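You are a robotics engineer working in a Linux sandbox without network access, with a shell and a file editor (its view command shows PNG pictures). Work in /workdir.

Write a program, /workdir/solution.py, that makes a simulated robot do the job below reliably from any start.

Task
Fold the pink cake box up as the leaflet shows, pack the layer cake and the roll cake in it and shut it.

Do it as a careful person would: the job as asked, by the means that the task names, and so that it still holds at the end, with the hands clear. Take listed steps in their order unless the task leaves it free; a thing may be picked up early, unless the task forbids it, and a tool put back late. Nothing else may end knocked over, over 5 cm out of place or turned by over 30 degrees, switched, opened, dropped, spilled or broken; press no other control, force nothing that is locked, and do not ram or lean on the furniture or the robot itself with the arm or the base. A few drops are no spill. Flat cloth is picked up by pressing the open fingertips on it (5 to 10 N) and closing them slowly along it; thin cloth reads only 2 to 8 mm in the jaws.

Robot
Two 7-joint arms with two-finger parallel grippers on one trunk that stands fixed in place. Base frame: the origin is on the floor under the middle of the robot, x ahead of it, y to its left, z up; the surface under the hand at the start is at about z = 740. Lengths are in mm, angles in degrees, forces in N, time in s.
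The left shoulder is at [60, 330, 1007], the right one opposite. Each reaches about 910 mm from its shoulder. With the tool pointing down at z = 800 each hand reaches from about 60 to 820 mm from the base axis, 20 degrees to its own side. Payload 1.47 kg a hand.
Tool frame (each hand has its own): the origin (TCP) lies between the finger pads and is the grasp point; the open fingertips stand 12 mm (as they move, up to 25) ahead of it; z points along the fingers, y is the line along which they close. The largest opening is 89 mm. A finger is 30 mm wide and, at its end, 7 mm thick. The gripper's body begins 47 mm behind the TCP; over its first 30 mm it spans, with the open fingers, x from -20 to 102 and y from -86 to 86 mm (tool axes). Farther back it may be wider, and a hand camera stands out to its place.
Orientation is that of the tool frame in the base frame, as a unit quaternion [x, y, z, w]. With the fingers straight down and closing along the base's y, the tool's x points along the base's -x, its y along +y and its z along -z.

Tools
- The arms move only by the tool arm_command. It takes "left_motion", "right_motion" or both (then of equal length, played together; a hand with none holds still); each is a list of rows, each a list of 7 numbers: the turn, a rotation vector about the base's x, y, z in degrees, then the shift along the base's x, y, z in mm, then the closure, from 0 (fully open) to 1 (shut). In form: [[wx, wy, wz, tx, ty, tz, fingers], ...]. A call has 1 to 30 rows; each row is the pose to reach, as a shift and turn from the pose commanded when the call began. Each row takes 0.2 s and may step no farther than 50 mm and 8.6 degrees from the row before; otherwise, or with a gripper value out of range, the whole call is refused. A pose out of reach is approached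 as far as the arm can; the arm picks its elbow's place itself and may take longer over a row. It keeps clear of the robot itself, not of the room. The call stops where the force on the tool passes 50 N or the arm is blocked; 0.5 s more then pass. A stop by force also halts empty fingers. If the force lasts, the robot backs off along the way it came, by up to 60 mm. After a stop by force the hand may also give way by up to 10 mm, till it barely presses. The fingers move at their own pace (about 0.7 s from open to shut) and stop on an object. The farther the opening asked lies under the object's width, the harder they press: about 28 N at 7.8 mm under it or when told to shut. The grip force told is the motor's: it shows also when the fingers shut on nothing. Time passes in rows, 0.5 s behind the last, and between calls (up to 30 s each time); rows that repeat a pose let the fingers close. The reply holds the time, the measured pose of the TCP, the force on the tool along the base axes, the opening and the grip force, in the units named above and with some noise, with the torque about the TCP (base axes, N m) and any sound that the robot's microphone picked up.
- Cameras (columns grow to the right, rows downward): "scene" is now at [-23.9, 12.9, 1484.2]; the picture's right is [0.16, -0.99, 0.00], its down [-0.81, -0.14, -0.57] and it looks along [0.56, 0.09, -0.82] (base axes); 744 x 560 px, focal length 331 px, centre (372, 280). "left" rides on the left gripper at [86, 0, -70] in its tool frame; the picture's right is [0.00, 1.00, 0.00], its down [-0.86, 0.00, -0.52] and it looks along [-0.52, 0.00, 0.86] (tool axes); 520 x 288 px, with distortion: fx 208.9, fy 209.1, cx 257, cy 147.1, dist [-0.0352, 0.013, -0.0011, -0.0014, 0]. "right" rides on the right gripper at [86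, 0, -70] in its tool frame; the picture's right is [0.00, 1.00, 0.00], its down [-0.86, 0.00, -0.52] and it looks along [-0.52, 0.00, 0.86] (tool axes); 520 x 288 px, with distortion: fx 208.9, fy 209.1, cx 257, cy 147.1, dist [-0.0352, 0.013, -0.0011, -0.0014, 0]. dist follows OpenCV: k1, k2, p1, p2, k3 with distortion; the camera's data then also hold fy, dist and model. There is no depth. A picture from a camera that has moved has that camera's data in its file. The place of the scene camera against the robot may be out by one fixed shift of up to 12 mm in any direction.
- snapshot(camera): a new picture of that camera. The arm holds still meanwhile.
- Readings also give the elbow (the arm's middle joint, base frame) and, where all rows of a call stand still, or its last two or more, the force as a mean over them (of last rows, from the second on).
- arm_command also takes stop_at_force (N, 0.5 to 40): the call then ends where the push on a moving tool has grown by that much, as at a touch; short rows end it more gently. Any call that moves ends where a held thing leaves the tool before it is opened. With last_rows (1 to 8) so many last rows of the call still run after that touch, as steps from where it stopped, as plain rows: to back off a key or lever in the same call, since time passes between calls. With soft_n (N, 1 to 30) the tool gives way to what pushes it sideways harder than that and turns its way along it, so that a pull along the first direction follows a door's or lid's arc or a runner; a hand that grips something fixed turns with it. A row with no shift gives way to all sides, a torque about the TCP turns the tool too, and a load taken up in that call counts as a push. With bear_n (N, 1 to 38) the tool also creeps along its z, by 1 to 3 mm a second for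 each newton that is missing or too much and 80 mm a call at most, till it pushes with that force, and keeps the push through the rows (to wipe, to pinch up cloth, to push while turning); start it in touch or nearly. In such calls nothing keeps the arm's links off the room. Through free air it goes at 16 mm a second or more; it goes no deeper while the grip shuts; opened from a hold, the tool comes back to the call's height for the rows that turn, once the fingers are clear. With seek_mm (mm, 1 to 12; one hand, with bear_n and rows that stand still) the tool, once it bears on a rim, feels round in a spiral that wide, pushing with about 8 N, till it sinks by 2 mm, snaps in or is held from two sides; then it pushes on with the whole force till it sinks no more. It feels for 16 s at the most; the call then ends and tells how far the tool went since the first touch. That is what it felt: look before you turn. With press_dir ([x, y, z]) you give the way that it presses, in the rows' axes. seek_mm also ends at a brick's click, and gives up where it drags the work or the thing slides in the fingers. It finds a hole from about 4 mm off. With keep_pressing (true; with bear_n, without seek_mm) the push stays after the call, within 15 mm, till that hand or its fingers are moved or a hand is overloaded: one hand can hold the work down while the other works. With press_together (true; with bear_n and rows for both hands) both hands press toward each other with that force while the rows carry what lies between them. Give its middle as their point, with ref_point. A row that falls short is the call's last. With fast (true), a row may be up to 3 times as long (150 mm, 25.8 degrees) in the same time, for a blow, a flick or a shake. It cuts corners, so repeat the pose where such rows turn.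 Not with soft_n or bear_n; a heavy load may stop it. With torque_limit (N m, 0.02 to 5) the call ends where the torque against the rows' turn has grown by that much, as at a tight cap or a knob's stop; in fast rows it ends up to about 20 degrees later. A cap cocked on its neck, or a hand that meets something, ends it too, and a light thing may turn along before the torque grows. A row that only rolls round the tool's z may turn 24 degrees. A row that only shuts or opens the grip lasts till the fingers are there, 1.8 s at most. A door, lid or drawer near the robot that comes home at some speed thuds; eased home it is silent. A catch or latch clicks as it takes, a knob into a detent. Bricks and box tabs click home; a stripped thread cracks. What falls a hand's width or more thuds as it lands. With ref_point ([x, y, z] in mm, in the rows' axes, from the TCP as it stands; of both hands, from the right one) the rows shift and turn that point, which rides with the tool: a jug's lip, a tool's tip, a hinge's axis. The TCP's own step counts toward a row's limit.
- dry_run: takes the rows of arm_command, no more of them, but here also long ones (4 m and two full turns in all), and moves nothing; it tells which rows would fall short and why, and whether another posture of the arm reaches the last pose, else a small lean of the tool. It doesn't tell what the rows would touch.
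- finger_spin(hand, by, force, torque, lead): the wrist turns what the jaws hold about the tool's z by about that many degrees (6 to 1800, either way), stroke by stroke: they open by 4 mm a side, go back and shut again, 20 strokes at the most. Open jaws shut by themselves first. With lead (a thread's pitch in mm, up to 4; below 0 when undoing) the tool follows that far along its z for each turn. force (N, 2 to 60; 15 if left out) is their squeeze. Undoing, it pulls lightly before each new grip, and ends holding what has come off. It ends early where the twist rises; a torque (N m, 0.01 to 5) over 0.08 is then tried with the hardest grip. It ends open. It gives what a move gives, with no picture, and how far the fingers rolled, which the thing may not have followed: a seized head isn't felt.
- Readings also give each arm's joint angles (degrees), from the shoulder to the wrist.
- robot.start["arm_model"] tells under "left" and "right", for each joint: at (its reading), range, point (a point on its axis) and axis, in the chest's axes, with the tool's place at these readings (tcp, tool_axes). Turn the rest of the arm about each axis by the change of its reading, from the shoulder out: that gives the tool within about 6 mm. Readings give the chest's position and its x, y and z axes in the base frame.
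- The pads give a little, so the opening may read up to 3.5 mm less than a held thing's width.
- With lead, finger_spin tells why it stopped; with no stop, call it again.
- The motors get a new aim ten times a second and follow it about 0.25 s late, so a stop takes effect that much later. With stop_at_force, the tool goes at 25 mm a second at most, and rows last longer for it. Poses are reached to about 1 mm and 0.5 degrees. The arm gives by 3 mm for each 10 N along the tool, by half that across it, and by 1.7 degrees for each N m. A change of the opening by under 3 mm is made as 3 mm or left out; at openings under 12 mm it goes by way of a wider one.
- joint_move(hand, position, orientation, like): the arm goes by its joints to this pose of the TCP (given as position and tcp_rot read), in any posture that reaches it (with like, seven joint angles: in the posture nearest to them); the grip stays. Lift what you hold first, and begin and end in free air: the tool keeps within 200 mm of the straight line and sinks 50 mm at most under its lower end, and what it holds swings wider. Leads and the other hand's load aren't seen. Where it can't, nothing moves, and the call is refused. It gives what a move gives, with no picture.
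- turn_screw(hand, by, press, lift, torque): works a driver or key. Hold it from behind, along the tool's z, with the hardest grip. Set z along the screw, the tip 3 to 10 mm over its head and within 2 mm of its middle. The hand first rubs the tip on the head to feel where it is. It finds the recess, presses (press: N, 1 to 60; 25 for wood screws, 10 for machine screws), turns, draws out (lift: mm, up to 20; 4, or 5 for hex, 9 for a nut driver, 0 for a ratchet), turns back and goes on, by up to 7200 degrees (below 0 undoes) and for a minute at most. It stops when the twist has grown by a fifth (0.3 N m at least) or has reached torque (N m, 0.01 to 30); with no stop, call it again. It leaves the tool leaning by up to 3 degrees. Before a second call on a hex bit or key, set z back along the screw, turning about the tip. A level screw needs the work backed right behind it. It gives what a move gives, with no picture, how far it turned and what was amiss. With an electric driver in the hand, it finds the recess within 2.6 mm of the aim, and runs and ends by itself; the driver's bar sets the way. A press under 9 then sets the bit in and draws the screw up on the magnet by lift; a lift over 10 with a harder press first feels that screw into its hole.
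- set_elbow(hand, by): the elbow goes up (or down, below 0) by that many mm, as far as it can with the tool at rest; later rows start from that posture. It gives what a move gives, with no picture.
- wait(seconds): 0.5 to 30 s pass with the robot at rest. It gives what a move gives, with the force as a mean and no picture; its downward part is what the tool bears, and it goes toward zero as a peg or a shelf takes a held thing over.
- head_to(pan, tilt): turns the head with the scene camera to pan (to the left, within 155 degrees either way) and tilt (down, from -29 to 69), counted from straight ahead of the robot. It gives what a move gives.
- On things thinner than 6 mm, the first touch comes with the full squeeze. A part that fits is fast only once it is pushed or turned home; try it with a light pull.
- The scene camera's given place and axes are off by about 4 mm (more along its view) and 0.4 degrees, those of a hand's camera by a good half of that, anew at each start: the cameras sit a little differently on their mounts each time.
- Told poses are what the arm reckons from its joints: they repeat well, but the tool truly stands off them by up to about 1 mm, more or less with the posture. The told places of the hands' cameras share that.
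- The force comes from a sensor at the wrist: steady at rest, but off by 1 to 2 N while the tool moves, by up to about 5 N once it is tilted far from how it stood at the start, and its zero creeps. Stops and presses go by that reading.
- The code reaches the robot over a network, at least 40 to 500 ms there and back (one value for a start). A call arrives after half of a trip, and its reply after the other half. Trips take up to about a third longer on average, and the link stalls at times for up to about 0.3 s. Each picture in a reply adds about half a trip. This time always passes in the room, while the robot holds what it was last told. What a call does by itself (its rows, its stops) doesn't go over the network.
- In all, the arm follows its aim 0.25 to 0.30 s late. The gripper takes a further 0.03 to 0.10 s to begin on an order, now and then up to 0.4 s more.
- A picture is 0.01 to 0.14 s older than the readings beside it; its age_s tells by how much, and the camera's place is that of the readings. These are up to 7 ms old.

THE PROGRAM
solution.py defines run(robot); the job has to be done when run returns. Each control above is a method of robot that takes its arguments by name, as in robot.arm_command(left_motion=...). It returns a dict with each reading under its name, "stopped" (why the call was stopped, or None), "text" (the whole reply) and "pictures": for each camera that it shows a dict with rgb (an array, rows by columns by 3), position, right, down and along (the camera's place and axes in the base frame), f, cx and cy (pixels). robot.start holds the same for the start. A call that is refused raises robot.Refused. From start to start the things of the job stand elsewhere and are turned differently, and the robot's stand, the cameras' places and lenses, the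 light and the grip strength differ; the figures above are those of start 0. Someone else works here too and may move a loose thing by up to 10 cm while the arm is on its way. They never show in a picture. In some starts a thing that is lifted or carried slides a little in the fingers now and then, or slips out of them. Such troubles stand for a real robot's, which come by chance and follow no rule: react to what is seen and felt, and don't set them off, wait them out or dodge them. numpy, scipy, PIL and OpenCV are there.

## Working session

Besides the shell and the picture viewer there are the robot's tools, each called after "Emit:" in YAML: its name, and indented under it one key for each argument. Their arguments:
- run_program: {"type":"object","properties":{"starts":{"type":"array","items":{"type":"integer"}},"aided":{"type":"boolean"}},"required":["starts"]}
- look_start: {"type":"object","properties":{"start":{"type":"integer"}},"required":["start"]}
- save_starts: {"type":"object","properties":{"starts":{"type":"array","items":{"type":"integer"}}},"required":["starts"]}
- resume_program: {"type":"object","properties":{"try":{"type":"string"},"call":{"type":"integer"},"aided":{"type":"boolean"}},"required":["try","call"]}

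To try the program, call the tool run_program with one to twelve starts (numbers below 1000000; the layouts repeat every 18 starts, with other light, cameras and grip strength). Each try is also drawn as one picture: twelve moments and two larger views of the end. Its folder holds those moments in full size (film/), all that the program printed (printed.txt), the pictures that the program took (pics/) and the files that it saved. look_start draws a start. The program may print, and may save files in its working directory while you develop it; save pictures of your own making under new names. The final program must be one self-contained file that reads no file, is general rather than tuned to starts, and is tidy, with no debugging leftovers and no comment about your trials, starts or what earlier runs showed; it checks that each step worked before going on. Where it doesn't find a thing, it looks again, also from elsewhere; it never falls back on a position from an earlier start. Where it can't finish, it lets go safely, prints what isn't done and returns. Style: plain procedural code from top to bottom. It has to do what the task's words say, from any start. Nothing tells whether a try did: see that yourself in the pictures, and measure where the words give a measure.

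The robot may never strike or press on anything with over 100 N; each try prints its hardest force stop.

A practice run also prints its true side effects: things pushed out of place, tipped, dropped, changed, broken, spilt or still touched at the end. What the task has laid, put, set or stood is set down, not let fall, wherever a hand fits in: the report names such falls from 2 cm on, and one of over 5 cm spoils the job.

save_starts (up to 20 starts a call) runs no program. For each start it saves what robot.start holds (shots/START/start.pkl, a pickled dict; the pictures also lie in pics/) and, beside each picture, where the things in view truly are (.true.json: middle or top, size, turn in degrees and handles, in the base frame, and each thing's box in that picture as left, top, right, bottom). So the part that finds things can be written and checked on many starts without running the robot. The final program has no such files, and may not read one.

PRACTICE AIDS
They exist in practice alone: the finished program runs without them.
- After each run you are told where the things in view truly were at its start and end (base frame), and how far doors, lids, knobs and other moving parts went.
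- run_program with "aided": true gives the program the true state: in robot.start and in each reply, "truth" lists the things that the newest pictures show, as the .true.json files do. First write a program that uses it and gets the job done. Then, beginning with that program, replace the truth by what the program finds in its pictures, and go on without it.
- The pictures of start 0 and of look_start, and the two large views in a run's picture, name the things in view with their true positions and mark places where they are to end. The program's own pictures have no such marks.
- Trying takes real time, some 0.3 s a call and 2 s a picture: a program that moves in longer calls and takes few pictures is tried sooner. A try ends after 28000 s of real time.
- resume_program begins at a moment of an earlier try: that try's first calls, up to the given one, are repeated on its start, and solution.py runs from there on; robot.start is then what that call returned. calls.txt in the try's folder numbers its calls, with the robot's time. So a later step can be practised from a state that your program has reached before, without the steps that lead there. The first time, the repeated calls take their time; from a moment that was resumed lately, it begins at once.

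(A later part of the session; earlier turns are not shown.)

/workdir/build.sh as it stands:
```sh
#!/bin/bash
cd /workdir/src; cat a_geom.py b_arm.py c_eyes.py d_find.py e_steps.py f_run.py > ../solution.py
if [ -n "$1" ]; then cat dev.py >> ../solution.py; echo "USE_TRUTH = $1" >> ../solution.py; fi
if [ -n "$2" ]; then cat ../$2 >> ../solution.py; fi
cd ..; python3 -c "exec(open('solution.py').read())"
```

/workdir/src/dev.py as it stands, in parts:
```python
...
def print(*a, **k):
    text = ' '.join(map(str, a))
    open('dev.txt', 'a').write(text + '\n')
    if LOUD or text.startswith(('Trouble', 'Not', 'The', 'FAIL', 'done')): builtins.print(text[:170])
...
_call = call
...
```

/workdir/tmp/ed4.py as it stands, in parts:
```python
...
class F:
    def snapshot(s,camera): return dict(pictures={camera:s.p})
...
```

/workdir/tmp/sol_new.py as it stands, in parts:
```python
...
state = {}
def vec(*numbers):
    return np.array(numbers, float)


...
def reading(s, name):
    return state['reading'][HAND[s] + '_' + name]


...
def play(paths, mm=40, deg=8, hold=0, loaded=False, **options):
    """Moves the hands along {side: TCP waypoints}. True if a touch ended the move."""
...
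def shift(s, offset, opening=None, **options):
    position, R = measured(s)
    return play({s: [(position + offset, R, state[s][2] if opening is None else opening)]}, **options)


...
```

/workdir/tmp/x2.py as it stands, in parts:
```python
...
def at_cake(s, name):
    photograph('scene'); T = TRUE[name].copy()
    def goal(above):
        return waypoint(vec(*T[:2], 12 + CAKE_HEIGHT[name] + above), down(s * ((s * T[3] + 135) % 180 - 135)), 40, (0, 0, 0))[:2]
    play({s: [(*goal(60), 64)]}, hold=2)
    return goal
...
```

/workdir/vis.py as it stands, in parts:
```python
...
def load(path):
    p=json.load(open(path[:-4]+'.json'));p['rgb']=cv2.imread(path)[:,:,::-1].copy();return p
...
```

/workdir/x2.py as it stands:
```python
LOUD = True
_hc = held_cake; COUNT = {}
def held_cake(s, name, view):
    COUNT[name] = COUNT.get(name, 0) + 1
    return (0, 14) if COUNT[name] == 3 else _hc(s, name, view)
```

```bash
cd /workdir; for r in 355 357 356; do echo == $r; awk '/^ *(2[2-9][0-9]|3[0-3][0-9])/' runs/154_start$r/calls.txt | cut -c1-110 | head -0; done; head -3 runs/154_start355/calls.txt; sed -n 215,300p runs/154_start355/calls.txt | cut -c1-100 | awk '{printf "%s ; ", $0} END{print ""}'; echo; sed -n 205,260p runs/154_start357/calls.txt | cut -c1-100 | awk '{printf "%s ; ", $0} END{print ""}'; cat xf0.py
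```

```text
== 355
== 357
== 356
1 1.3 s head_to
2 5.6 s joint_move
3 9.3 s joint_move
215 633.0 s arm_command ; 216 633.3 s snapshot ; 217 635.1 s arm_command ; 218 635.4 s snapshot ; 219 637.1 s arm_command ; 220 640.1 s arm_command ; 221 641.1 s arm_command ; 222 642.6 s arm_command ; 223 644.9 s arm_command ; 224 645.9 s arm_command ; 225 647.1 s wait ; 226 648.4 s wait ; 227 649.7 s wait ; 228 651.3 s arm_command ; 229 653.7 s arm_command ; 230 655.0 s wait ; 231 656.3 s wait ; 232 657.6 s wait ; 233 659.3 s arm_command ; 234 661.7 s arm_command ; 235 662.9 s wait ; 236 664.2 s wait ; 237 665.5 s wait ; 238 667.1 s arm_command ; 239 669.5 s arm_command ; 240 670.8 s wait ; 241 672.0 s wait ; 242 673.2 s wait ; 243 674.8 s arm_command ; 244 677.2 s arm_command ; 245 678.5 s wait ; 246 679.8 s wait ; 247 681.1 s wait ; 248 682.7 s arm_command ; 249 685.3 s arm_command ; 250 686.5 s wait ; 251 687.8 s wait ; 252 689.0 s wait ; 253 690.7 s arm_command ; 254 693.1 s arm_command ; 255 694.3 s wait ; 256 695.6 s wait ; 257 696.8 s wait ; 258 698.4 s arm_command ; 259 705.8 s arm_command ; 260 706.1 s snapshot ; 261 706.7 s snapshot ; 262 708.1 s wait ; 263 709.3 s wait ; 264 710.6 s wait ; 265 714.8 s arm_command ; 266 718.2 s arm_command ; 267 719.8 s arm_command ; 268 721.5 s arm_command ; 269 723.7 s arm_command ; 270 727.7 s arm_command ; 271 728.0 s snapshot ; 272 728.7 s snapshot ; 273 734.1 s arm_command ; 274 735.8 s arm_command ; 275 737.7 s arm_command ; 276 740.8 s arm_command ; 277 742.4 s arm_command ; 278 743.4 s arm_command ; 279 746.2 s arm_command ; 280 748.6 s arm_command ; 281 751.1 s arm_command ; 282 754.3 s arm_command ; 283 754.7 s snapshot ; 284 755.3 s snapshot ; 285 757.8 s joint_move ; 286 759.4 s joint_move ; 287 759.6 s snapshot ; 288 763.4 s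 arm_command ; 289 763.6 s snapshot ; 290 765.5 s arm_command ; 291 765.7 s snapshot ; 292 767.0 s arm_command ; 293 769.9 s arm_command ; 294 771.4 s arm_command ; 295 772.9 s arm_command ; 296 775.3 s arm_command ; 297 776.5 s wait ; 298 777.8 s wait ; 299 779.1 s wait ; 300 780.6 s arm_command ; 

205 572.7 s arm_command ; 206 574.0 s arm_command ; 207 576.1 s arm_command ; 208 578.5 s arm_command ; 209 579.6 s wait ; 210 580.7 s wait ; 211 581.9 s wait ; 212 583.4 s arm_command ; 213 585.8 s arm_command ; 214 587.0 s wait ; 215 588.1 s wait ; 216 589.2 s wait ; 217 590.8 s arm_command ; 218 593.2 s arm_command ; 219 594.4 s wait ; 220 595.5 s wait ; 221 596.6 s wait ; 222 598.1 s arm_command ; 223 600.6 s arm_command ; 224 601.7 s wait ; 225 602.9 s wait ; 226 604.0 s wait ; 227 605.5 s arm_command ; 228 607.9 s arm_command ; 229 609.1 s wait ; 230 610.2 s wait ; 231 611.3 s wait ; 232 612.8 s arm_command ; 233 615.1 s arm_command ; 234 616.2 s wait ; 235 617.4 s wait ; 236 618.5 s wait ; 237 619.8 s arm_command ; 238 626.1 s arm_command ; 239 626.2 s snapshot ; 240 626.7 s snapshot ; 241 627.9 s wait ; 242 629.0 s wait ; 243 630.1 s wait ; 244 634.2 s arm_command ; 245 637.7 s arm_command ; 246 639.1 s arm_command ; 247 640.6 s arm_command ; 248 642.7 s arm_command ; 249 645.8 s arm_command ; 250 646.1 s snapshot ; 251 646.5 s snapshot ; 252 651.6 s arm_command ; 253 653.2 s arm_command ; 254 654.9 s arm_command ; 255 657.8 s arm_command ; 256 659.3 s arm_command ; 257 660.1 s arm_command ; 258 662.8 s arm_command ; 259 665.9 s arm_command ; 260 667.3 s arm_command ; 
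import os
def lay_out(): call('head_to', pan=0, tilt=57); stand_aside()
def fold_box(): pass
def at_cake(s, name):
    photograph('scene'); T = TRUE[name].copy()
    def goal(above):
        return waypoint(vec(*T[:2], 12 + CAKE_HEIGHT[name] + above), down(s * ((s * T[3] + 135) % 180 - 135)), 40, (0, 0, 0))[:2]
    play({s: [(*goal(60), 64)]}, hold=2)
    return goal
def SHUT(go, w, *_): go(64); go(64, 0, 45); go(0, 6, 45); go(64, 3, 45); go(64); go(47); go(w, 6)
def series(s, name, ways, rounds, squeeze_by):
    rng = np.random.default_rng(int.from_bytes(os.urandom(4), 'little'))
    p, R = at_cake(s, name)(-26); play({s: [(p, R, 64)]}, mm=15, hold=2)
    asked, out, level = 42 - squeeze_by, [], 5.3 if squeeze_by > 8 else 2.5
    normal = level
    def go(o, hold=2, dz=0, **k): return play({s: [(p + (0, 0, dz), R, o)]}, hold=hold, **k)
    def result():
        _call('wait', seconds=0.5); F = reading(s, 'gripper_force'); _call('wait', seconds=0.5); resync(s)
        return reading(s, 'gripper_width') - asked, (F + reading(s, 'gripper_force')) / 2
    for k in np.concatenate([rng.permutation(list(ways)) for _ in range(rounds)]):
        ways[k](go, asked, s, p, R); off, F = result()
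        if F < level - 1.3 and off < 1.0:
            out.append('[%s%.1f/%.1f]' % (k, off, F)); asked -= 2
            for _ in range(3):
                SHUT(go, asked); off, level = result()
                if level > normal - 1.4: break
                asked -= round((normal - 0.3 - level) / 0.6)
            out.append('(%.0f:%.1f)' % (asked, level))
        else: out.append('%s%.0f' % (k, F)); level += 0.3 * (F - level)
        if asked < 20: break
    builtins.print(name[0], ' '.join(out))
    go(56); shift(s, vec(0, 0, 80), 56)
def run(robot):
    _run(Spy(robot))
    stand_aside(); call('head_to', pan=150, tilt=-20); photograph('scene'); photograph('left'); photograph('right')
ROUNDS, BY = 7, 9.4
def pack_and_shut():
    for s, name in ((1, 'layer cake'), (-1, 'roll cake')): series(s, name, WAYS, ROUNDS, BY)
```

```bash
cd /workdir; for r in 354 355 357; do grep -m3 -B1 snapshot runs/154_start$r/calls.txt | tr '\n' ';'; echo; done; for r in 4 6 11 217; do grep -B1 snapshot runs/152_start$r/calls.txt | head -4| tr '\n' ';'; echo; done; cat runs/154_start357/pics/$(ls runs/154_start357/pics | grep left.json | tail -1); cat xf0.py - > tmp/x2.py <<'E'
def pack_and_shut():
    s, name = 1, 'layer cake'
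    p, R = at_cake(s, name)(-26); play({s: [(p, R, 64)]}, mm=15, hold=2)
    def go(o, hold=2, dz=0, **k): return play({s: [(p + (0, 0, dz), R, o)]}, hold=hold, **k)
    robot = state['robot'].robot; out = []
    for k, asked in enumerate([39.6] * 3 + [37.6] * 5 + [32.6] * 3):
        go(47, 2, 1.0)
        t0 = state['reading']['time_s']
        go(asked, 0, 0)
        series = [(state['reading']['time_s'] - t0, reading(s, 'gripper_width'), reading(s, 'gripper_force'))]
        pics = []
        for _ in range(12):
            r = robot.snapshot(camera='left'); P = r['pictures']['left']
            pics.append((r.get('time_s'), P.get('age_s'), P['rgb'][60:288, 130:390].copy()))
        _call('wait', seconds=0.5); series.append((state['reading']['time_s'] - t0, reading(s, 'gripper_width'), reading(s, 'gripper_force')))
        out.append((asked, t0, series, pics)); pickle.dump(out, open('series.pkl', 'wb'))
    builtins.print(' '.join('%.0f:%.1f/%.1f>%.1f/%.1f' % (a, *S[0][1:], *S[1][1:]) for a, _, S, _ in out))
    go(56); shift(s, vec(0, 0, 80), 56)
E
./build.sh False tmp/x2.py
```

```text
3 8.3 s joint_move;4 8.4 s snapshot;5 15.2 s arm_command;6 15.2 s snapshot;7 21.4 s arm_command;8 21.4 s snapshot;
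3 9.3 s joint_move;4 9.6 s snapshot;5 16.9 s arm_command;6 17.1 s snapshot;7 23.6 s arm_command;8 23.9 s snapshot;
3 7.7 s joint_move;4 7.8 s snapshot;5 15.2 s arm_command;6 15.3 s snapshot;7 21.6 s arm_command;8 21.8 s snapshot;
3 9.1 s joint_move;4 9.5 s snapshot;--;211 445.1 s arm_command;
3 8.6 s joint_move;4 8.9 s snapshot;--;154 312.4 s arm_command;
3 7.6 s joint_move;4 7.7 s snapshot;--;231 414.1 s arm_command;
3 8.2 s joint_move;4 8.2 s snapshot;--;230 415.0 s arm_command;
{"position": [501.4, 309.6, 844.2], "right": [-0.0068, -0.5757, 0.8177], "down": [-0.8471, 0.4378, 0.3012], "along": [-0.5315, -0.6906, -0.4906], "f": 208.9, "cx": 257.0, "cy": 147.1, "fy": 209.1, "dist": [-0.0352, 0.013, -0.0011, -0.0014, 0], "model": "radial", "age_s": 0.027}
```

Emit:
run_program:
  starts: [357,6,11,217,1]
  aided: true

```text
start 357: the program ran to its end; ended at 91 s after 180 calls; force stops 0; side effects: layer cake broken; picture: runs/155_start357/film.png
truly, at the start (base frame, mm): pink cake box middle [395.0, -30.0, 741.0], turned -79.0 degrees; layer cake middle [528.0, 333.0, 769.0], turned 39.0 degrees; pink cake box inside top [399.0, -29.0, 742.0], turned -79.0 degrees; roll cake middle [599.0, -320.0, 769.0], turned 43.0 degrees; pink cake box right outer wall middle [420.0, -152.0, 741.0], turned to 0.0 degrees (shut 90.0, open 0.0); pink cake box right wall top middle [426.0, -183.0, 741.0], turned to 0.0 degrees (shut 90.0, open 0.0); pink cake box left back ear middle [460.0, 108.0, 741.0], turned to 0.0 degrees (shut 90.0, open 0.0); black work board middle [528.0, 333.0, 746.0], turned 39.0 degrees; pink cake box right inner wall middle [432.0, -213.0, 741.0], turned to 0.0 degrees (shut 90.0, open 0.0); pink cake box left lid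 wing middle [556.0, 114.0, 741.0], turned to 0.0 degrees (shut 90.0, open 0.0); pink cake box right back ear middle [508.0, -131.0, 741.0], turned to 0.0 degrees (shut 90.0, open 0.0); pink cake box left inner wall middle [358.0, 154.0, 741.0], turned to 0.0 degrees (shut 90.0, open 0.0); pink cake box right front ear middle [330.0, -167.0, 741.0], turned to -0.0 degrees (shut 90.0, open 0.0); pink cake box left wall top middle [364.0, 123.0, 741.0], turned to 0.0 degrees (shut 90.0, open 0.0); pink cake box left outer wall middle [370.0, 93.0, 741.0], turned to 0.0 degrees (shut 90.0, open 0.0); pink cake box back wall middle [486.0, -11.0, 741.0], turned to -0.0 degrees (shut 90.0, open 0.0)
truly, at the end (base frame, mm): pink cake box middle [395.0, -30.0, 741.0], turned -79.0 degrees; pink cake box right inner wall middle [432.0, -213.0, 741.0], turned to 0.0 degrees (shut 90.0, open 0.0); pink cake box right front ear middle [330.0, -167.0, 741.0], turned to -0.0 degrees (shut 90.0, open 0.0); pink cake box right wall top middle [426.0, -183.0, 741.0], turned to 0.0 degrees (shut 90.0, open 0.0); pink cake box left inner wall middle [358.0, 154.0, 741.0], turned to 0.0 degrees (shut 90.0, open 0.0); pink cake box right outer wall middle [420.0, -152.0, 741.0], turned to 0.0 degrees (shut 90.0, open 0.0); pink cake box left wall top middle [364.0, 123.0, 741.0], turned to 0.0 degrees (shut 90.0, open 0.0); pink cake box left outer wall middle [370.0, 93.0, 741.0], turned to 0.0 degrees (shut 90.0, open 0.0)
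truly, parts that move: pink cake box right outer wall turns from 90 (shut) to 0 (open) degrees: 0 at the start, 0 to 0 on the way, 0 at the end; pink cake box right wall top turns from 90 (shut) to 0 (open) degrees: 0 at the start, 0 to 0 on the way, 0 at the end; pink cake box left back ear turns from 90 (shut) to 0 (open) degrees: 0 at the start, 0 to 0 on the way, 0 at the end; pink cake box right inner wall turns from 90 (shut) to 0 (open) degrees: 0 at the start, 0 to 0 on the way, 0 at the end; pink cake box left lid wing turns from 90 (shut) to 0 (open) degrees: 0 at the start, 0 to 0 on the way, 0 at the end; pink cake box right back ear turns from 90 (shut) to 0 (open) degrees: 0 at the start, 0 to 0 on the way, 0 at the end; pink cake box left inner wall turns from 90 (shut) to 0 (open) degrees: 0 at the start, 0 to 0 on the way, 0 at the end; pink cake box right front ear turns from 90 (shut) to 0 (open) degrees: -0 at the start, -0 to -0 on the way, -0 at the end
40:39.7/0.3>39.7/0.3 40:37.5/14.2>40.0/0.4 40:40.0/0.4>40.0/0.7 38:38.1/2.7>38.1/2.6 38:38.4/2.8>38.4/3.1 38:38.1/1.9>37.5/1.2 38:37.2/2.5>37.5/3.4 38:37.2/2.9>37.5/2.6 33:34.1/6.3>33.5/6.1 33:33.5/6.6>33.5/3.1 33:33.5/3.1>33.5/3.2
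The box is folded, packed and shut.

start 6: the program ran to its end; ended at 137 s after 179 calls; force stops 0; side effects: layer cake broken; picture: runs/155_start6/film.png
truly, at the start (base frame, mm): pink cake box middle [547.0, 90.0, 741.0], turned -106.0 degrees; layer cake middle [638.0, 435.0, 769.0], turned -50.0 degrees; pink cake box inside top [550.0, 88.0, 742.0], turned -106.0 degrees; roll cake middle [618.0, -220.0, 769.0], turned -93.0 degrees; pink cake box right inner wall middle [495.0, -90.0, 741.0], turned to 0.0 degrees (shut 90.0, open 0.0); pink cake box right wall top middle [503.0, -61.0, 741.0], turned to 0.0 degrees (shut 90.0, open 0.0); pink cake box left front ear middle [493.0, 232.0, 741.0], turned to -0.0 degrees (shut 90.0, open 0.0); pink cake box right outer wall middle [512.0, -31.0, 741.0], turned to 0.0 degrees (shut 90.0, open 0.0); pink cake box right front ear middle [425.0, -2.0, 741.0], turned to -0.0 degrees (shut 90.0, open 0.0); pink cake box left inner wall middle [598.0, 269.0, 741.0], turned to 0.0 degrees (shut 90.0, open 0.0); pink cake box left wall top middle [590.0, 240.0, 741.0], turned to 0.0 degrees (shut 90.0, open 0.0); pink cake box left outer wall middle [581.0, 210.0, 741.0], turned to 0.0 degrees (shut 90.0, open 0.0); red work board middle [618.0, -220.0, 746.0], turned -93.0 degrees; pink cake box right back ear middle [600.0, -53.0, 741.0], turned to 0.0 degrees (shut 90.0, open 0.0); black work board middle [638.0, 435.0, 746.0], turned -50.0 degrees; pink cake box front wall middle [458.0, 115.0, 741.0], turned to 0.0 degrees (shut 90.0, open 0.0)
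truly, at the end (base frame, mm): 
truly, parts that move: pink cake box right inner wall turns from 90 (shut) to 0 (open) degrees: 0 at the start, 0 to 0 on the way, 0 at the end; pink cake box right wall top turns from 90 (shut) to 0 (open) degrees: 0 at the start, 0 to 0 on the way, 0 at the end; pink cake box left front ear turns from 90 (shut) to 0 (open) degrees: -0 at the start, -0 to -0 on the way, -0 at the end; pink cake box right outer wall turns from 90 (shut) to 0 (open) degrees: 0 at the start, 0 to 0 on the way, 0 at the end; pink cake box right front ear turns from 90 (shut) to 0 (open) degrees: -0 at the start, -0 to -0 on the way, -0 at the end; pink cake box left inner wall turns from 90 (shut) to 0 (open) degrees: 0 at the start, 0 to 0 on the way, 0 at the end; pink cake box left wall top turns from 90 (shut) to 0 (open) degrees: 0 at the start, 0 to 0 on the way, 0 at the end; pink cake box left outer wall turns from 90 (shut) to 0 (open) degrees: 0 at the start, 0 to 0 on the way, 0 at the end
40:39.4/2.2>39.1/2.4 40:40.5/2.2>40.1/2.2 40:40.1/2.5>40.1/1.6 38:38.4/1.3>38.1/0.7 38:38.1/2.6>38.1/2.5 38:37.1/3.1>37.1/3.4 38:37.7/0.6>37.7/1.0 38:37.1/2.6>37.1/2.3 33:33.7/3.9>33.7/4.3 33:32.0/16.1>33.3/1.0 33:32.6/1.9>33.3/3.4
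The box is folded, packed and shut.

start 11: the program ran to its end; ended at 71 s after 179 calls; force stops 0; side effects: layer cake broken; picture: runs/155_start11/film.png
truly, at the start (base frame, mm): pink cake box middle [448.0, -61.0, 741.0], turned -58.0 degrees; layer cake middle [550.0, 293.0, 769.0], turned 99.0 degrees; pink cake box inside top [451.0, -59.0, 742.0], turned -58.0 degrees; roll cake middle [561.0, -373.0, 769.0], turned 14.0 degrees; pink cake box left back ear middle [461.0, 91.0, 741.0], turned to 0.0 degrees (shut 90.0, open 0.0); pink cake box left lid wing middle [548.0, 131.0, 741.0], turned to 0.0 degrees (shut 90.0, open 0.0); pink cake box left outer wall middle [382.0, 45.0, 741.0], turned to 0.0 degrees (shut 90.0, open 0.0); pink cake box right front ear middle [435.0, -212.0, 741.0], turned to -0.0 degrees (shut 90.0, open 0.0); pink cake box left wall top middle [365.0, 72.0, 741.0], turned to 0.0 degrees (shut 90.0, open 0.0); pink cake box back wall middle [526.0, -12.0, 741.0], turned to -0.0 degrees (shut 90.0, open 0.0); pink cake box left inner wall middle [349.0, 98.0, 741.0], turned to 0.0 degrees (shut 90.0, open 0.0); pink cake box lid middle [604.0, 37.0, 741.0], turned to 0.0 degrees (shut 90.0, open 0.0); pink cake box right inner wall middle [547.0, -219.0, 741.0], turned to 0.0 degrees (shut 90.0, open 0.0); pink cake box right wall top middle [530.0, -193.0, 741.0], turned to 0.0 degrees (shut 90.0, open 0.0); pink cake box right outer wall middle [514.0, -167.0, 741.0], turned to 0.0 degrees (shut 90.0, open 0.0); red work board middle [561.0, -373.0, 746.0], turned 14.0 degrees
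truly, at the end (base frame, mm): pink cake box middle [448.0, -61.0, 741.0], turned -58.0 degrees; pink cake box right front ear middle [435.0, -212.0, 741.0], turned to -0.0 degrees (shut 90.0, open 0.0); pink cake box front wall middle [369.0, -109.0, 741.0], turned to 0.0 degrees (shut 90.0, open 0.0); pink cake box left inner wall middle [349.0, 98.0, 741.0], turned to 0.0 degrees (shut 90.0, open 0.0)
truly, parts that move: pink cake box left back ear turns from 90 (shut) to 0 (open) degrees: 0 at the start, 0 to 0 on the way, 0 at the end; pink cake box left lid wing turns from 90 (shut) to 0 (open) degrees: 0 at the start, 0 to 0 on the way, 0 at the end; pink cake box left outer wall turns from 90 (shut) to 0 (open) degrees: 0 at the start, 0 to 0 on the way, 0 at the end; pink cake box right front ear turns from 90 (shut) to 0 (open) degrees: -0 at the start, -0 to -0 on the way, -0 at the end; pink cake box left wall top turns from 90 (shut) to 0 (open) degrees: 0 at the start, 0 to 0 on the way, 0 at the end; pink cake box back wall turns from 90 (shut) to 0 (open) degrees: -0 at the start, -0 to -0 on the way, -0 at the end; pink cake box left inner wall turns from 90 (shut) to 0 (open) degrees: 0 at the start, 0 to 0 on the way, 0 at the end; pink cake box lid turns from 90 (shut) to 0 (open) degrees: 0 at the start, 0 to 0 on the way, 0 at the end
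40:39.8/2.5>39.8/2.0 40:39.8/2.3>39.4/2.6 40:40.6/2.2>40.2/1.8 38:37.8/2.0>37.8/2.7 38:37.8/2.4>37.8/3.0 38:37.8/2.7>37.8/2.2 38:35.5/15.5>36.7/1.4 38:37.8/1.5>37.8/1.0 33:32.0/7.5>32.0/7.2 33:33.5/4.2>33.5/4.3 33:31.6/19.2>32.8/2.1
The box is folded, packed and shut.

start 217: the program ran to its end; ended at 72 s after 179 calls; force stops 0; side effects: layer cake broken; picture: runs/155_start217/film.png
truly, at the start (base frame, mm): pink cake box middle [550.0, -13.0, 741.0], turned -92.0 degrees; layer cake middle [731.0, 365.0, 769.0], turned -19.0 degrees; pink cake box inside top [554.0, -13.0, 742.0], turned -92.0 degrees; roll cake middle [679.0, -310.0, 769.0], turned -159.0 degrees; pink cake box right front ear middle [454.0, -131.0, 741.0], turned to -0.0 degrees (shut 90.0, open 0.0); pink cake box right inner wall middle [542.0, -200.0, 741.0], turned to 0.0 degrees (shut 90.0, open 0.0); pink cake box right wall top middle [544.0, -169.0, 741.0], turned to 0.0 degrees (shut 90.0, open 0.0); pink cake box right outer wall middle [545.0, -138.0, 741.0], turned to 0.0 degrees (shut 90.0, open 0.0); pink cake box front wall middle [458.0, -9.0, 741.0], turned to 0.0 degrees (shut 90.0, open 0.0); pink cake box right back ear middle [636.0, -138.0, 741.0], turned to 0.0 degrees (shut 90.0, open 0.0); red work board middle [679.0, -310.0, 746.0], turned -159.0 degrees
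truly, at the end (base frame, mm): 
truly, parts that move: pink cake box right front ear turns from 90 (shut) to 0 (open) degrees: -0 at the start, -0 to -0 on the way, -0 at the end; pink cake box right inner wall turns from 90 (shut) to 0 (open) degrees: 0 at the start, 0 to 0 on the way, 0 at the end; pink cake box right wall top turns from 90 (shut) to 0 (open) degrees: 0 at the start, 0 to 0 on the way, 0 at the end; pink cake box right outer wall turns from 90 (shut) to 0 (open) degrees: 0 at the start, 0 to 0 on the way, 0 at the end; pink cake box front wall turns from 90 (shut) to 0 (open) degrees: 0 at the start, 0 to 0 on the way, 0 at the end; pink cake box right back ear turns from 90 (shut) to 0 (open) degrees: 0 at the start, 0 to 0 on the way, 0 at the end; pink cake box left front ear turns from 90 (shut) to 0 (open) degrees: -0 at the start, -0 to -0 on the way, -0 at the end; pink cake box left inner wall turns from 90 (shut) to 0 (open) degrees: 0 at the start, 0 to 0 on the way, 0 at the end
40:40.3/0.0>40.3/0.3 40:40.3/1.8>40.3/2.1 40:40.3/1.9>40.3/2.3 38:38.0/0.7>38.0/0.7 38:38.0/2.3>38.0/2.5 38:38.3/2.4>38.3/2.1 38:38.3/2.7>38.3/2.7 38:38.0/1.1>38.0/0.9 33:33.1/1.9>33.6/0.3 33:32.5/2.1>32.8/2.7 33:32.8/2.6>32.8/2.9
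The box is folded, packed and shut.

start 1: the program ran to its end; ended at 86 s after 178 calls; force stops 0; side effects: none; picture: runs/155_start1/film.png
truly, at the start (base frame, mm): pink cake box middle [550.0, -13.0, 741.0], turned -92.0 degrees; layer cake middle [731.0, 365.0, 769.0], turned -19.0 degrees; pink cake box inside top [554.0, -13.0, 742.0], turned -92.0 degrees; roll cake middle [679.0, -310.0, 769.0], turned -159.0 degrees
truly, at the end (base frame, mm): 
truly, parts that move: pink cake box left front ear turns from 90 (shut) to 0 (open) degrees: -0 at the start, -0 to -0 on the way, -0 at the end; pink cake box left inner wall turns from 90 (shut) to 0 (open) degrees: 0 at the start, 0 to 0 on the way, 0 at the end; pink cake box right inner wall turns from 90 (shut) to 0 (open) degrees: 0 at the start, 0 to 0 on the way, 0 at the end; pink cake box right front ear turns from 90 (shut) to 0 (open) degrees: -0 at the start, -0 to -0 on the way, -0 at the end; pink cake box right wall top turns from 90 (shut) to 0 (open) degrees: 0 at the start, 0 to 0 on the way, 0 at the end; pink cake box left back ear turns from 90 (shut) to 0 (open) degrees: 0 at the start, 0 to 0 on the way, 0 at the end; pink cake box left lid wing turns from 90 (shut) to 0 (open) degrees: 0 at the start, 0 to 0 on the way, 0 at the end; pink cake box left wall top turns from 90 (shut) to 0 (open) degrees: 0 at the start, 0 to 0 on the way, 0 at the end
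40:39.2/5.0>40.0/0.6 40:40.8/2.4>40.8/2.8 40:40.8/2.4>40.3/2.1 38:38.4/2.5>38.4/3.3 38:38.4/2.6>38.4/3.0 38:38.4/2.8>38.7/2.8 38:38.4/2.4>38.4/2.4 38:38.4/2.8>38.4/3.1 33:34.7/6.2>34.7/6.4 33:34.7/6.1>34.7/5.3 33:34.7/5.6>34.7/5.5
The box is folded, packed and shut.
```

```bash
cd /workdir; cat > tmp/ts.py <<'E'
import pickle,sys,numpy as np,cv2,re
from PIL import Image, ImageDraw
def gap_series(run):
    out=pickle.load(open(f'/workdir/runs/{run}/series.pkl','rb'))
    calls=[l.split() for l in open(f'/workdir/runs/{run}/calls.txt')]
    snaps=[float(c[1]) for c in calls if c[3]=='snapshot']
    ref=cv2.cvtColor(out[0][3][-1][2],cv2.COLOR_RGB2GRAY).astype(np.float32)
    # finger knuckle templates
    boxes=[(165,200,30,75),(165,200,185,230)]
    def measure(im):
        g=cv2.cvtColor(im,cv2.COLOR_RGB2GRAY).astype(np.float32); xs=[]
        for y0,y1,x0,x1 in boxes:
            T=cv2.resize(ref[y0:y1,x0:x1],None,fx=6,fy=6,interpolation=cv2.INTER_CUBIC)
            I=cv2.resize(g[y0-8:y1+8,x0-28:x1+28],None,fx=6,fy=6,interpolation=cv2.INTER_CUBIC)
            m=cv2.matchTemplate(I,T,cv2.TM_CCOEFF_NORMED); y,x=np.unravel_index(m.argmax(),m.shape)
            if 0<x<m.shape[1]-1: a,b,c=m[y,x-1:x+2]; x=x+0.5*(a-c)/(a-2*b+c)
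            xs.append(x/6-28)
        return xs[1]-xs[0]
    res=[]
    for asked,t0,S,pics in out:
        ts=[t for t in snaps if t>=t0+S[0][0]-0.06][:len(pics)]
        res.append((asked,S,[((p[0] if p[0] else t)-p[1]-t0,measure(p[2])) for t,p in zip(ts,pics)]))
    k=np.polyfit([r[2][-1][1] for r in res],[r[1][-1][1] for r in res],1)
    return [(a,S,[(t,np.polyval(k,g)) for t,g in P]) for a,S,P in res]
if __name__=='__main__':
  for run in sys.argv[1:]:
    print(run)
    for a,S,P in gap_series(run):
        print('%.1f'%a,'t%.2f w%.1f F%.1f |'%S[0],' '.join('%.2f:%.1f'%p for p in P),'| w%.1f F%.1f'%S[-1][1:])
E
python3 tmp/ts.py 155_start357 155_start11 155_start217 155_start1
```

```text
155_start357
39.6 t2.60 w39.7 F0.3 | 2.77:39.6 2.87:39.6 3.07:39.6 3.37:39.6 3.57:39.6 3.68:39.6 3.87:39.6 4.08:39.6 4.36:39.6 4.55:39.6 4.77:39.6 4.96:39.6 | w39.7 F0.3
39.6 t0.90 w37.5 F14.2 | 1.05:36.0 1.36:39.6 1.56:39.7 1.78:39.9 1.98:39.9 2.18:39.8 2.37:39.9 2.58:39.9 2.78:39.9 2.97:39.8 3.15:39.9 3.36:39.9 | w40.0 F0.4
39.6 t2.40 w40.0 F0.4 | 2.57:40.1 2.77:40.2 2.96:40.2 3.17:40.2 3.38:40.2 3.58:40.1 3.77:40.2 3.98:40.2 4.18:40.1 4.37:40.1 4.58:40.2 4.78:40.2 | w40.0 F0.7
37.6 t1.50 w38.1 F2.7 | 1.58:38.0 1.78:38.0 1.98:38.0 2.17:38.1 2.35:38.0 2.57:38.1 2.85:38.1 3.07:38.1 3.27:38.1 3.46:38.1 3.66:38.1 3.86:38.1 | w38.1 F2.6
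37.6 t1.30 w38.4 F2.8 | 1.45:38.1 1.65:38.1 1.88:38.1 2.08:38.1 2.27:38.1 2.47:38.1 2.68:38.2 2.88:38.2 3.08:38.2 3.28:38.2 3.46:38.2 3.66:38.2 | w38.4 F3.1
37.6 t1.40 w38.1 F1.9 | 1.45:37.9 1.65:37.8 1.86:37.8 2.08:37.9 2.38:37.8 2.57:37.8 2.75:37.9 2.95:37.9 3.16:37.9 3.37:37.8 3.57:37.9 3.75:37.9 | w37.5 F1.2
37.6 t1.30 w37.2 F2.5 | 1.47:37.3 1.68:37.4 1.87:37.4 2.07:37.4 2.35:37.4 2.56:37.4 2.76:37.5 2.95:37.5 3.18:37.5 3.36:37.5 3.58:37.5 3.78:37.5 | w37.5 F3.4
37.6 t1.40 w37.2 F2.9 | 1.47:37.2 1.68:37.3 1.87:37.2 2.15:37.3 2.35:37.3 2.55:37.3 2.76:37.3 2.98:37.3 3.17:37.4 3.35:37.4 3.56:37.4 3.77:37.4 | w37.5 F2.6
32.6 t1.20 w34.1 F6.3 | 1.25:33.8 1.46:33.8 1.66:33.8 1.87:33.8 2.05:33.8 2.25:33.8 2.45:33.8 2.65:33.8 2.86:33.7 3.05:33.7 3.27:33.7 3.47:33.6 | w33.5 F6.1
32.6 t0.90 w33.5 F6.6 | 0.96:33.4 1.16:32.9 1.45:33.4 1.65:32.3 1.76:33.0 1.97:33.5 2.17:33.5 2.45:33.5 2.68:33.4 2.86:33.4 3.07:33.4 3.28:33.4 | w33.5 F3.1
32.6 t0.90 w33.5 F3.1 | 0.98:33.6 1.16:33.5 1.35:33.5 1.57:33.5 1.87:33.5 2.06:33.5 2.25:33.5 2.45:33.5 2.56:33.5 2.85:33.5 3.05:33.5 3.27:33.5 | w33.5 F3.2
155_start11
39.6 t1.40 w39.8 F2.5 | 1.37:39.3 1.45:39.3 1.55:39.3 1.67:39.4 1.75:39.4 1.86:39.3 1.97:39.4 2.08:39.3 2.18:39.3 2.16:39.3 2.36:39.3 2.37:39.3 | w39.8 F2.0
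39.6 t0.80 w39.8 F2.3 | 0.85:38.9 0.97:39.0 1.04:38.9 1.14:38.9 1.26:38.9 1.27:38.9 1.36:38.9 1.45:38.9 1.55:39.0 1.66:38.9 1.74:38.9 1.84:39.0 | w39.4 F2.6
39.6 t1.30 w40.6 F2.2 | 1.35:39.9 1.46:39.9 1.57:39.9 1.65:39.9 1.75:39.8 1.77:39.8 1.87:39.9 2.07:39.8 2.05:39.8 2.16:39.8 2.26:39.8 2.35:39.8 | w40.2 F1.8
37.6 t0.80 w37.8 F2.0 | 0.87:37.7 0.95:37.7 1.07:37.7 1.07:37.7 1.16:37.7 1.27:37.7 1.35:37.6 1.46:37.7 1.57:37.7 1.66:37.7 1.76:37.7 1.75:37.7 | w37.8 F2.7
37.6 t1.40 w37.8 F2.4 | 1.45:37.7 1.47:37.7 1.66:37.6 1.65:37.7 1.77:37.7 1.87:37.6 1.95:37.7 2.05:37.7 2.17:37.6 2.25:37.7 2.35:37.7 2.37:37.7 | w37.8 F3.0
37.6 t1.30 w37.8 F2.7 | 1.36:37.6 1.47:37.6 1.45:37.6 1.56:37.6 1.67:37.6 1.76:37.6 1.86:37.6 1.96:37.6 2.04:37.6 2.15:37.6 2.17:37.6 2.28:37.6 | w37.8 F2.2
37.6 t0.90 w35.5 F15.5 | 0.97:34.0 0.98:32.5 1.06:31.9 1.16:38.4 1.25:38.6 1.35:38.6 1.46:38.6 1.57:38.6 1.67:38.6 1.76:38.6 1.87:38.6 1.88:38.7 | w36.7 F1.4
37.6 t2.40 w37.8 F1.5 | 2.47:37.8 2.55:37.8 2.56:37.8 2.67:37.8 2.78:37.8 2.85:37.7 2.97:37.7 3.07:37.7 3.15:37.7 3.26:37.7 3.37:37.7 3.36:37.7 | w37.8 F1.0
32.6 t0.90 w32.0 F7.5 | 0.85:32.1 0.95:32.0 1.08:32.0 1.15:32.0 1.26:32.0 1.36:32.0 1.35:32.0 1.57:32.0 1.55:32.0 1.66:32.0 1.76:32.0 1.84:32.0 | w32.0 F7.2
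32.6 t1.40 w33.5 F4.2 | 1.36:33.5 1.47:33.5 1.57:33.5 1.65:33.5 1.77:33.5 1.85:33.5 1.95:33.5 2.05:33.5 2.17:33.5 2.15:33.5 2.26:33.5 2.36:33.5 | w33.5 F4.3
32.6 t1.00 w31.6 F19.2 | 0.95:31.1 1.07:29.0 1.15:30.0 1.26:36.0 1.37:35.9 1.47:35.9 1.56:33.8 1.66:33.4 1.77:33.1 1.88:32.9 1.95:32.9 1.96:32.8 | w32.8 F2.1
155_start217
39.6 t1.40 w40.3 F0.0 | 1.38:41.0 1.48:41.0 1.56:40.0 1.66:39.9 1.68:39.9 1.78:40.0 1.87:40.1 1.95:40.2 1.98:40.3 2.07:40.3 2.17:40.3 2.25:40.3 | w40.3 F0.3
39.6 t0.80 w40.3 F1.8 | 0.85:40.2 0.98:40.2 0.97:40.2 1.06:40.2 1.16:40.3 1.27:40.3 1.27:40.3 1.36:40.3 1.45:40.3 1.57:40.3 1.66:40.3 1.66:40.3 | w40.3 F2.1
39.6 t0.80 w40.3 F1.9 | 0.88:40.3 0.96:40.3 1.08:40.3 1.18:40.3 1.27:40.3 1.25:40.3 1.38:40.3 1.48:40.3 1.48:40.3 1.56:40.3 1.66:40.3 1.78:40.3 | w40.3 F2.3
37.6 t2.40 w38.0 F0.7 | 2.36:38.1 2.48:38.0 2.58:38.0 2.67:38.0 2.66:38.0 2.78:38.1 2.88:38.0 2.97:38.0 3.05:38.0 3.08:38.0 3.17:38.0 3.27:38.0 | w38.0 F0.7
37.6 t1.30 w38.0 F2.3 | 1.38:38.1 1.47:38.1 1.47:38.1 1.56:38.1 1.65:38.1 1.76:38.1 1.77:38.2 1.86:38.1 1.95:38.1 2.07:38.1 2.07:38.1 2.16:38.1 | w38.0 F2.5
37.6 t0.80 w38.3 F2.4 | 0.87:38.2 0.87:38.2 0.95:38.2 1.05:38.2 1.17:38.2 1.16:38.3 1.25:38.3 1.37:38.3 1.47:38.3 1.56:38.3 1.55:38.3 1.67:38.2 | w38.3 F2.1
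37.6 t1.40 w38.3 F2.7 | 1.38:38.4 1.47:38.3 1.57:38.3 1.66:38.4 1.65:38.4 1.76:38.3 1.87:38.4 1.95:38.4 1.95:38.4 2.07:38.4 2.17:38.3 2.15:38.3 | w38.3 F2.7
37.6 t1.30 w38.0 F1.1 | 1.37:38.0 1.45:37.9 1.46:38.0 1.58:37.9 1.68:37.9 1.66:37.9 1.78:37.9 1.88:37.9 1.97:38.0 1.96:38.0 2.06:38.0 2.16:38.0 | w38.0 F0.9
32.6 t1.30 w33.1 F1.9 | 1.38:33.1 1.46:33.3 1.46:33.6 1.58:35.1 1.68:34.5 1.76:33.8 1.76:33.5 1.88:33.4 1.98:33.3 2.07:33.3 2.06:33.2 2.16:33.2 | w33.6 F0.3
32.6 t1.40 w32.5 F2.1 | 1.38:32.9 1.46:32.9 1.56:32.9 1.58:32.9 1.68:32.9 1.75:32.9 1.87:32.9 1.97:32.9 1.95:32.9 2.05:32.9 2.17:32.9 2.27:32.9 | w32.8 F2.7
32.6 t1.30 w32.8 F2.6 | 1.38:33.0 1.47:33.0 1.46:33.0 1.58:33.0 1.68:33.0 1.77:33.1 1.76:33.0 1.88:33.0 1.98:33.0 2.07:33.1 2.06:33.1 2.16:33.1 | w32.8 F2.9
155_start1
39.6 t0.80 w39.2 F5.0 | 0.97:38.0 1.07:38.2 1.27:43.4 1.47:41.2 1.55:40.0 1.75:39.9 1.86:39.8 2.06:39.8 2.26:39.8 2.37:39.8 2.56:39.8 2.77:39.8 | w40.0 F0.6
39.6 t1.40 w40.8 F2.4 | 1.46:40.7 1.66:40.7 1.86:40.7 1.97:40.7 2.16:40.7 2.28:40.7 2.45:40.7 2.57:40.7 2.76:40.7 2.96:40.6 3.15:40.6 3.27:40.6 | w40.8 F2.8
39.6 t1.40 w40.8 F2.4 | 1.46:40.5 1.57:40.5 1.76:40.5 1.98:40.5 2.07:40.5 2.26:40.5 2.48:40.4 2.57:40.5 2.76:40.5 2.97:40.5 3.06:40.5 3.26:40.5 | w40.3 F2.1
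37.6 t1.40 w38.4 F2.5 | 1.47:38.3 1.66:38.3 1.87:38.4 1.97:38.4 2.38:38.5 2.45:38.4 2.66:38.4 2.87:38.4 2.98:38.4 3.18:38.4 3.35:38.4 3.47:38.4 | w38.4 F3.3
37.6 t0.90 w38.4 F2.6 | 0.98:38.3 1.17:38.3 1.37:38.3 1.47:38.3 1.65:38.4 1.88:38.4 1.97:38.4 2.16:38.4 2.37:38.4 2.46:38.5 2.65:38.5 2.87:38.5 | w38.4 F3.0
37.6 t1.40 w38.4 F2.8 | 1.45:38.5 1.67:38.5 1.78:38.5 1.98:38.6 2.17:38.5 2.27:38.5 2.48:38.5 2.55:38.5 2.76:38.5 2.98:38.6 3.15:38.6 3.26:38.6 | w38.7 F2.8
37.6 t1.40 w38.4 F2.4 | 1.46:38.4 1.68:38.4 1.75:38.4 1.95:38.4 2.16:38.4 2.25:38.4 2.46:38.4 2.65:38.4 2.77:38.4 2.97:38.4 3.06:38.5 3.28:38.5 | w38.4 F2.4
37.6 t1.40 w38.4 F2.8 | 1.47:38.5 1.68:38.5 1.88:38.5 1.98:38.5 2.16:38.6 2.27:38.5 2.46:38.5 2.67:38.5 2.77:38.5 2.97:38.5 3.18:38.5 3.25:38.5 | w38.4 F3.1
32.6 t0.80 w34.7 F6.2 | 0.98:34.7 1.06:34.6 1.25:34.6 1.38:34.7 1.58:34.7 1.75:34.7 1.86:34.7 2.06:34.7 2.18:34.7 2.38:34.7 2.58:34.7 2.76:34.7 | w34.7 F6.4
32.6 t1.40 w34.7 F6.1 | 1.45:34.7 1.66:34.7 1.75:34.7 1.96:34.7 2.17:34.7 2.26:34.7 2.48:34.7 2.66:34.7 2.76:34.7 2.97:34.7 3.05:34.7 3.26:34.7 | w34.7 F5.3
32.6 t1.40 w34.7 F5.6 | 1.47:34.7 1.67:34.7 1.78:34.7 1.95:34.7 2.16:34.7 2.27:34.7 2.47:34.7 2.67:34.7 2.76:34.7 2.96:34.7 3.17:34.7 3.26:34.7 | w34.7 F5.5
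```

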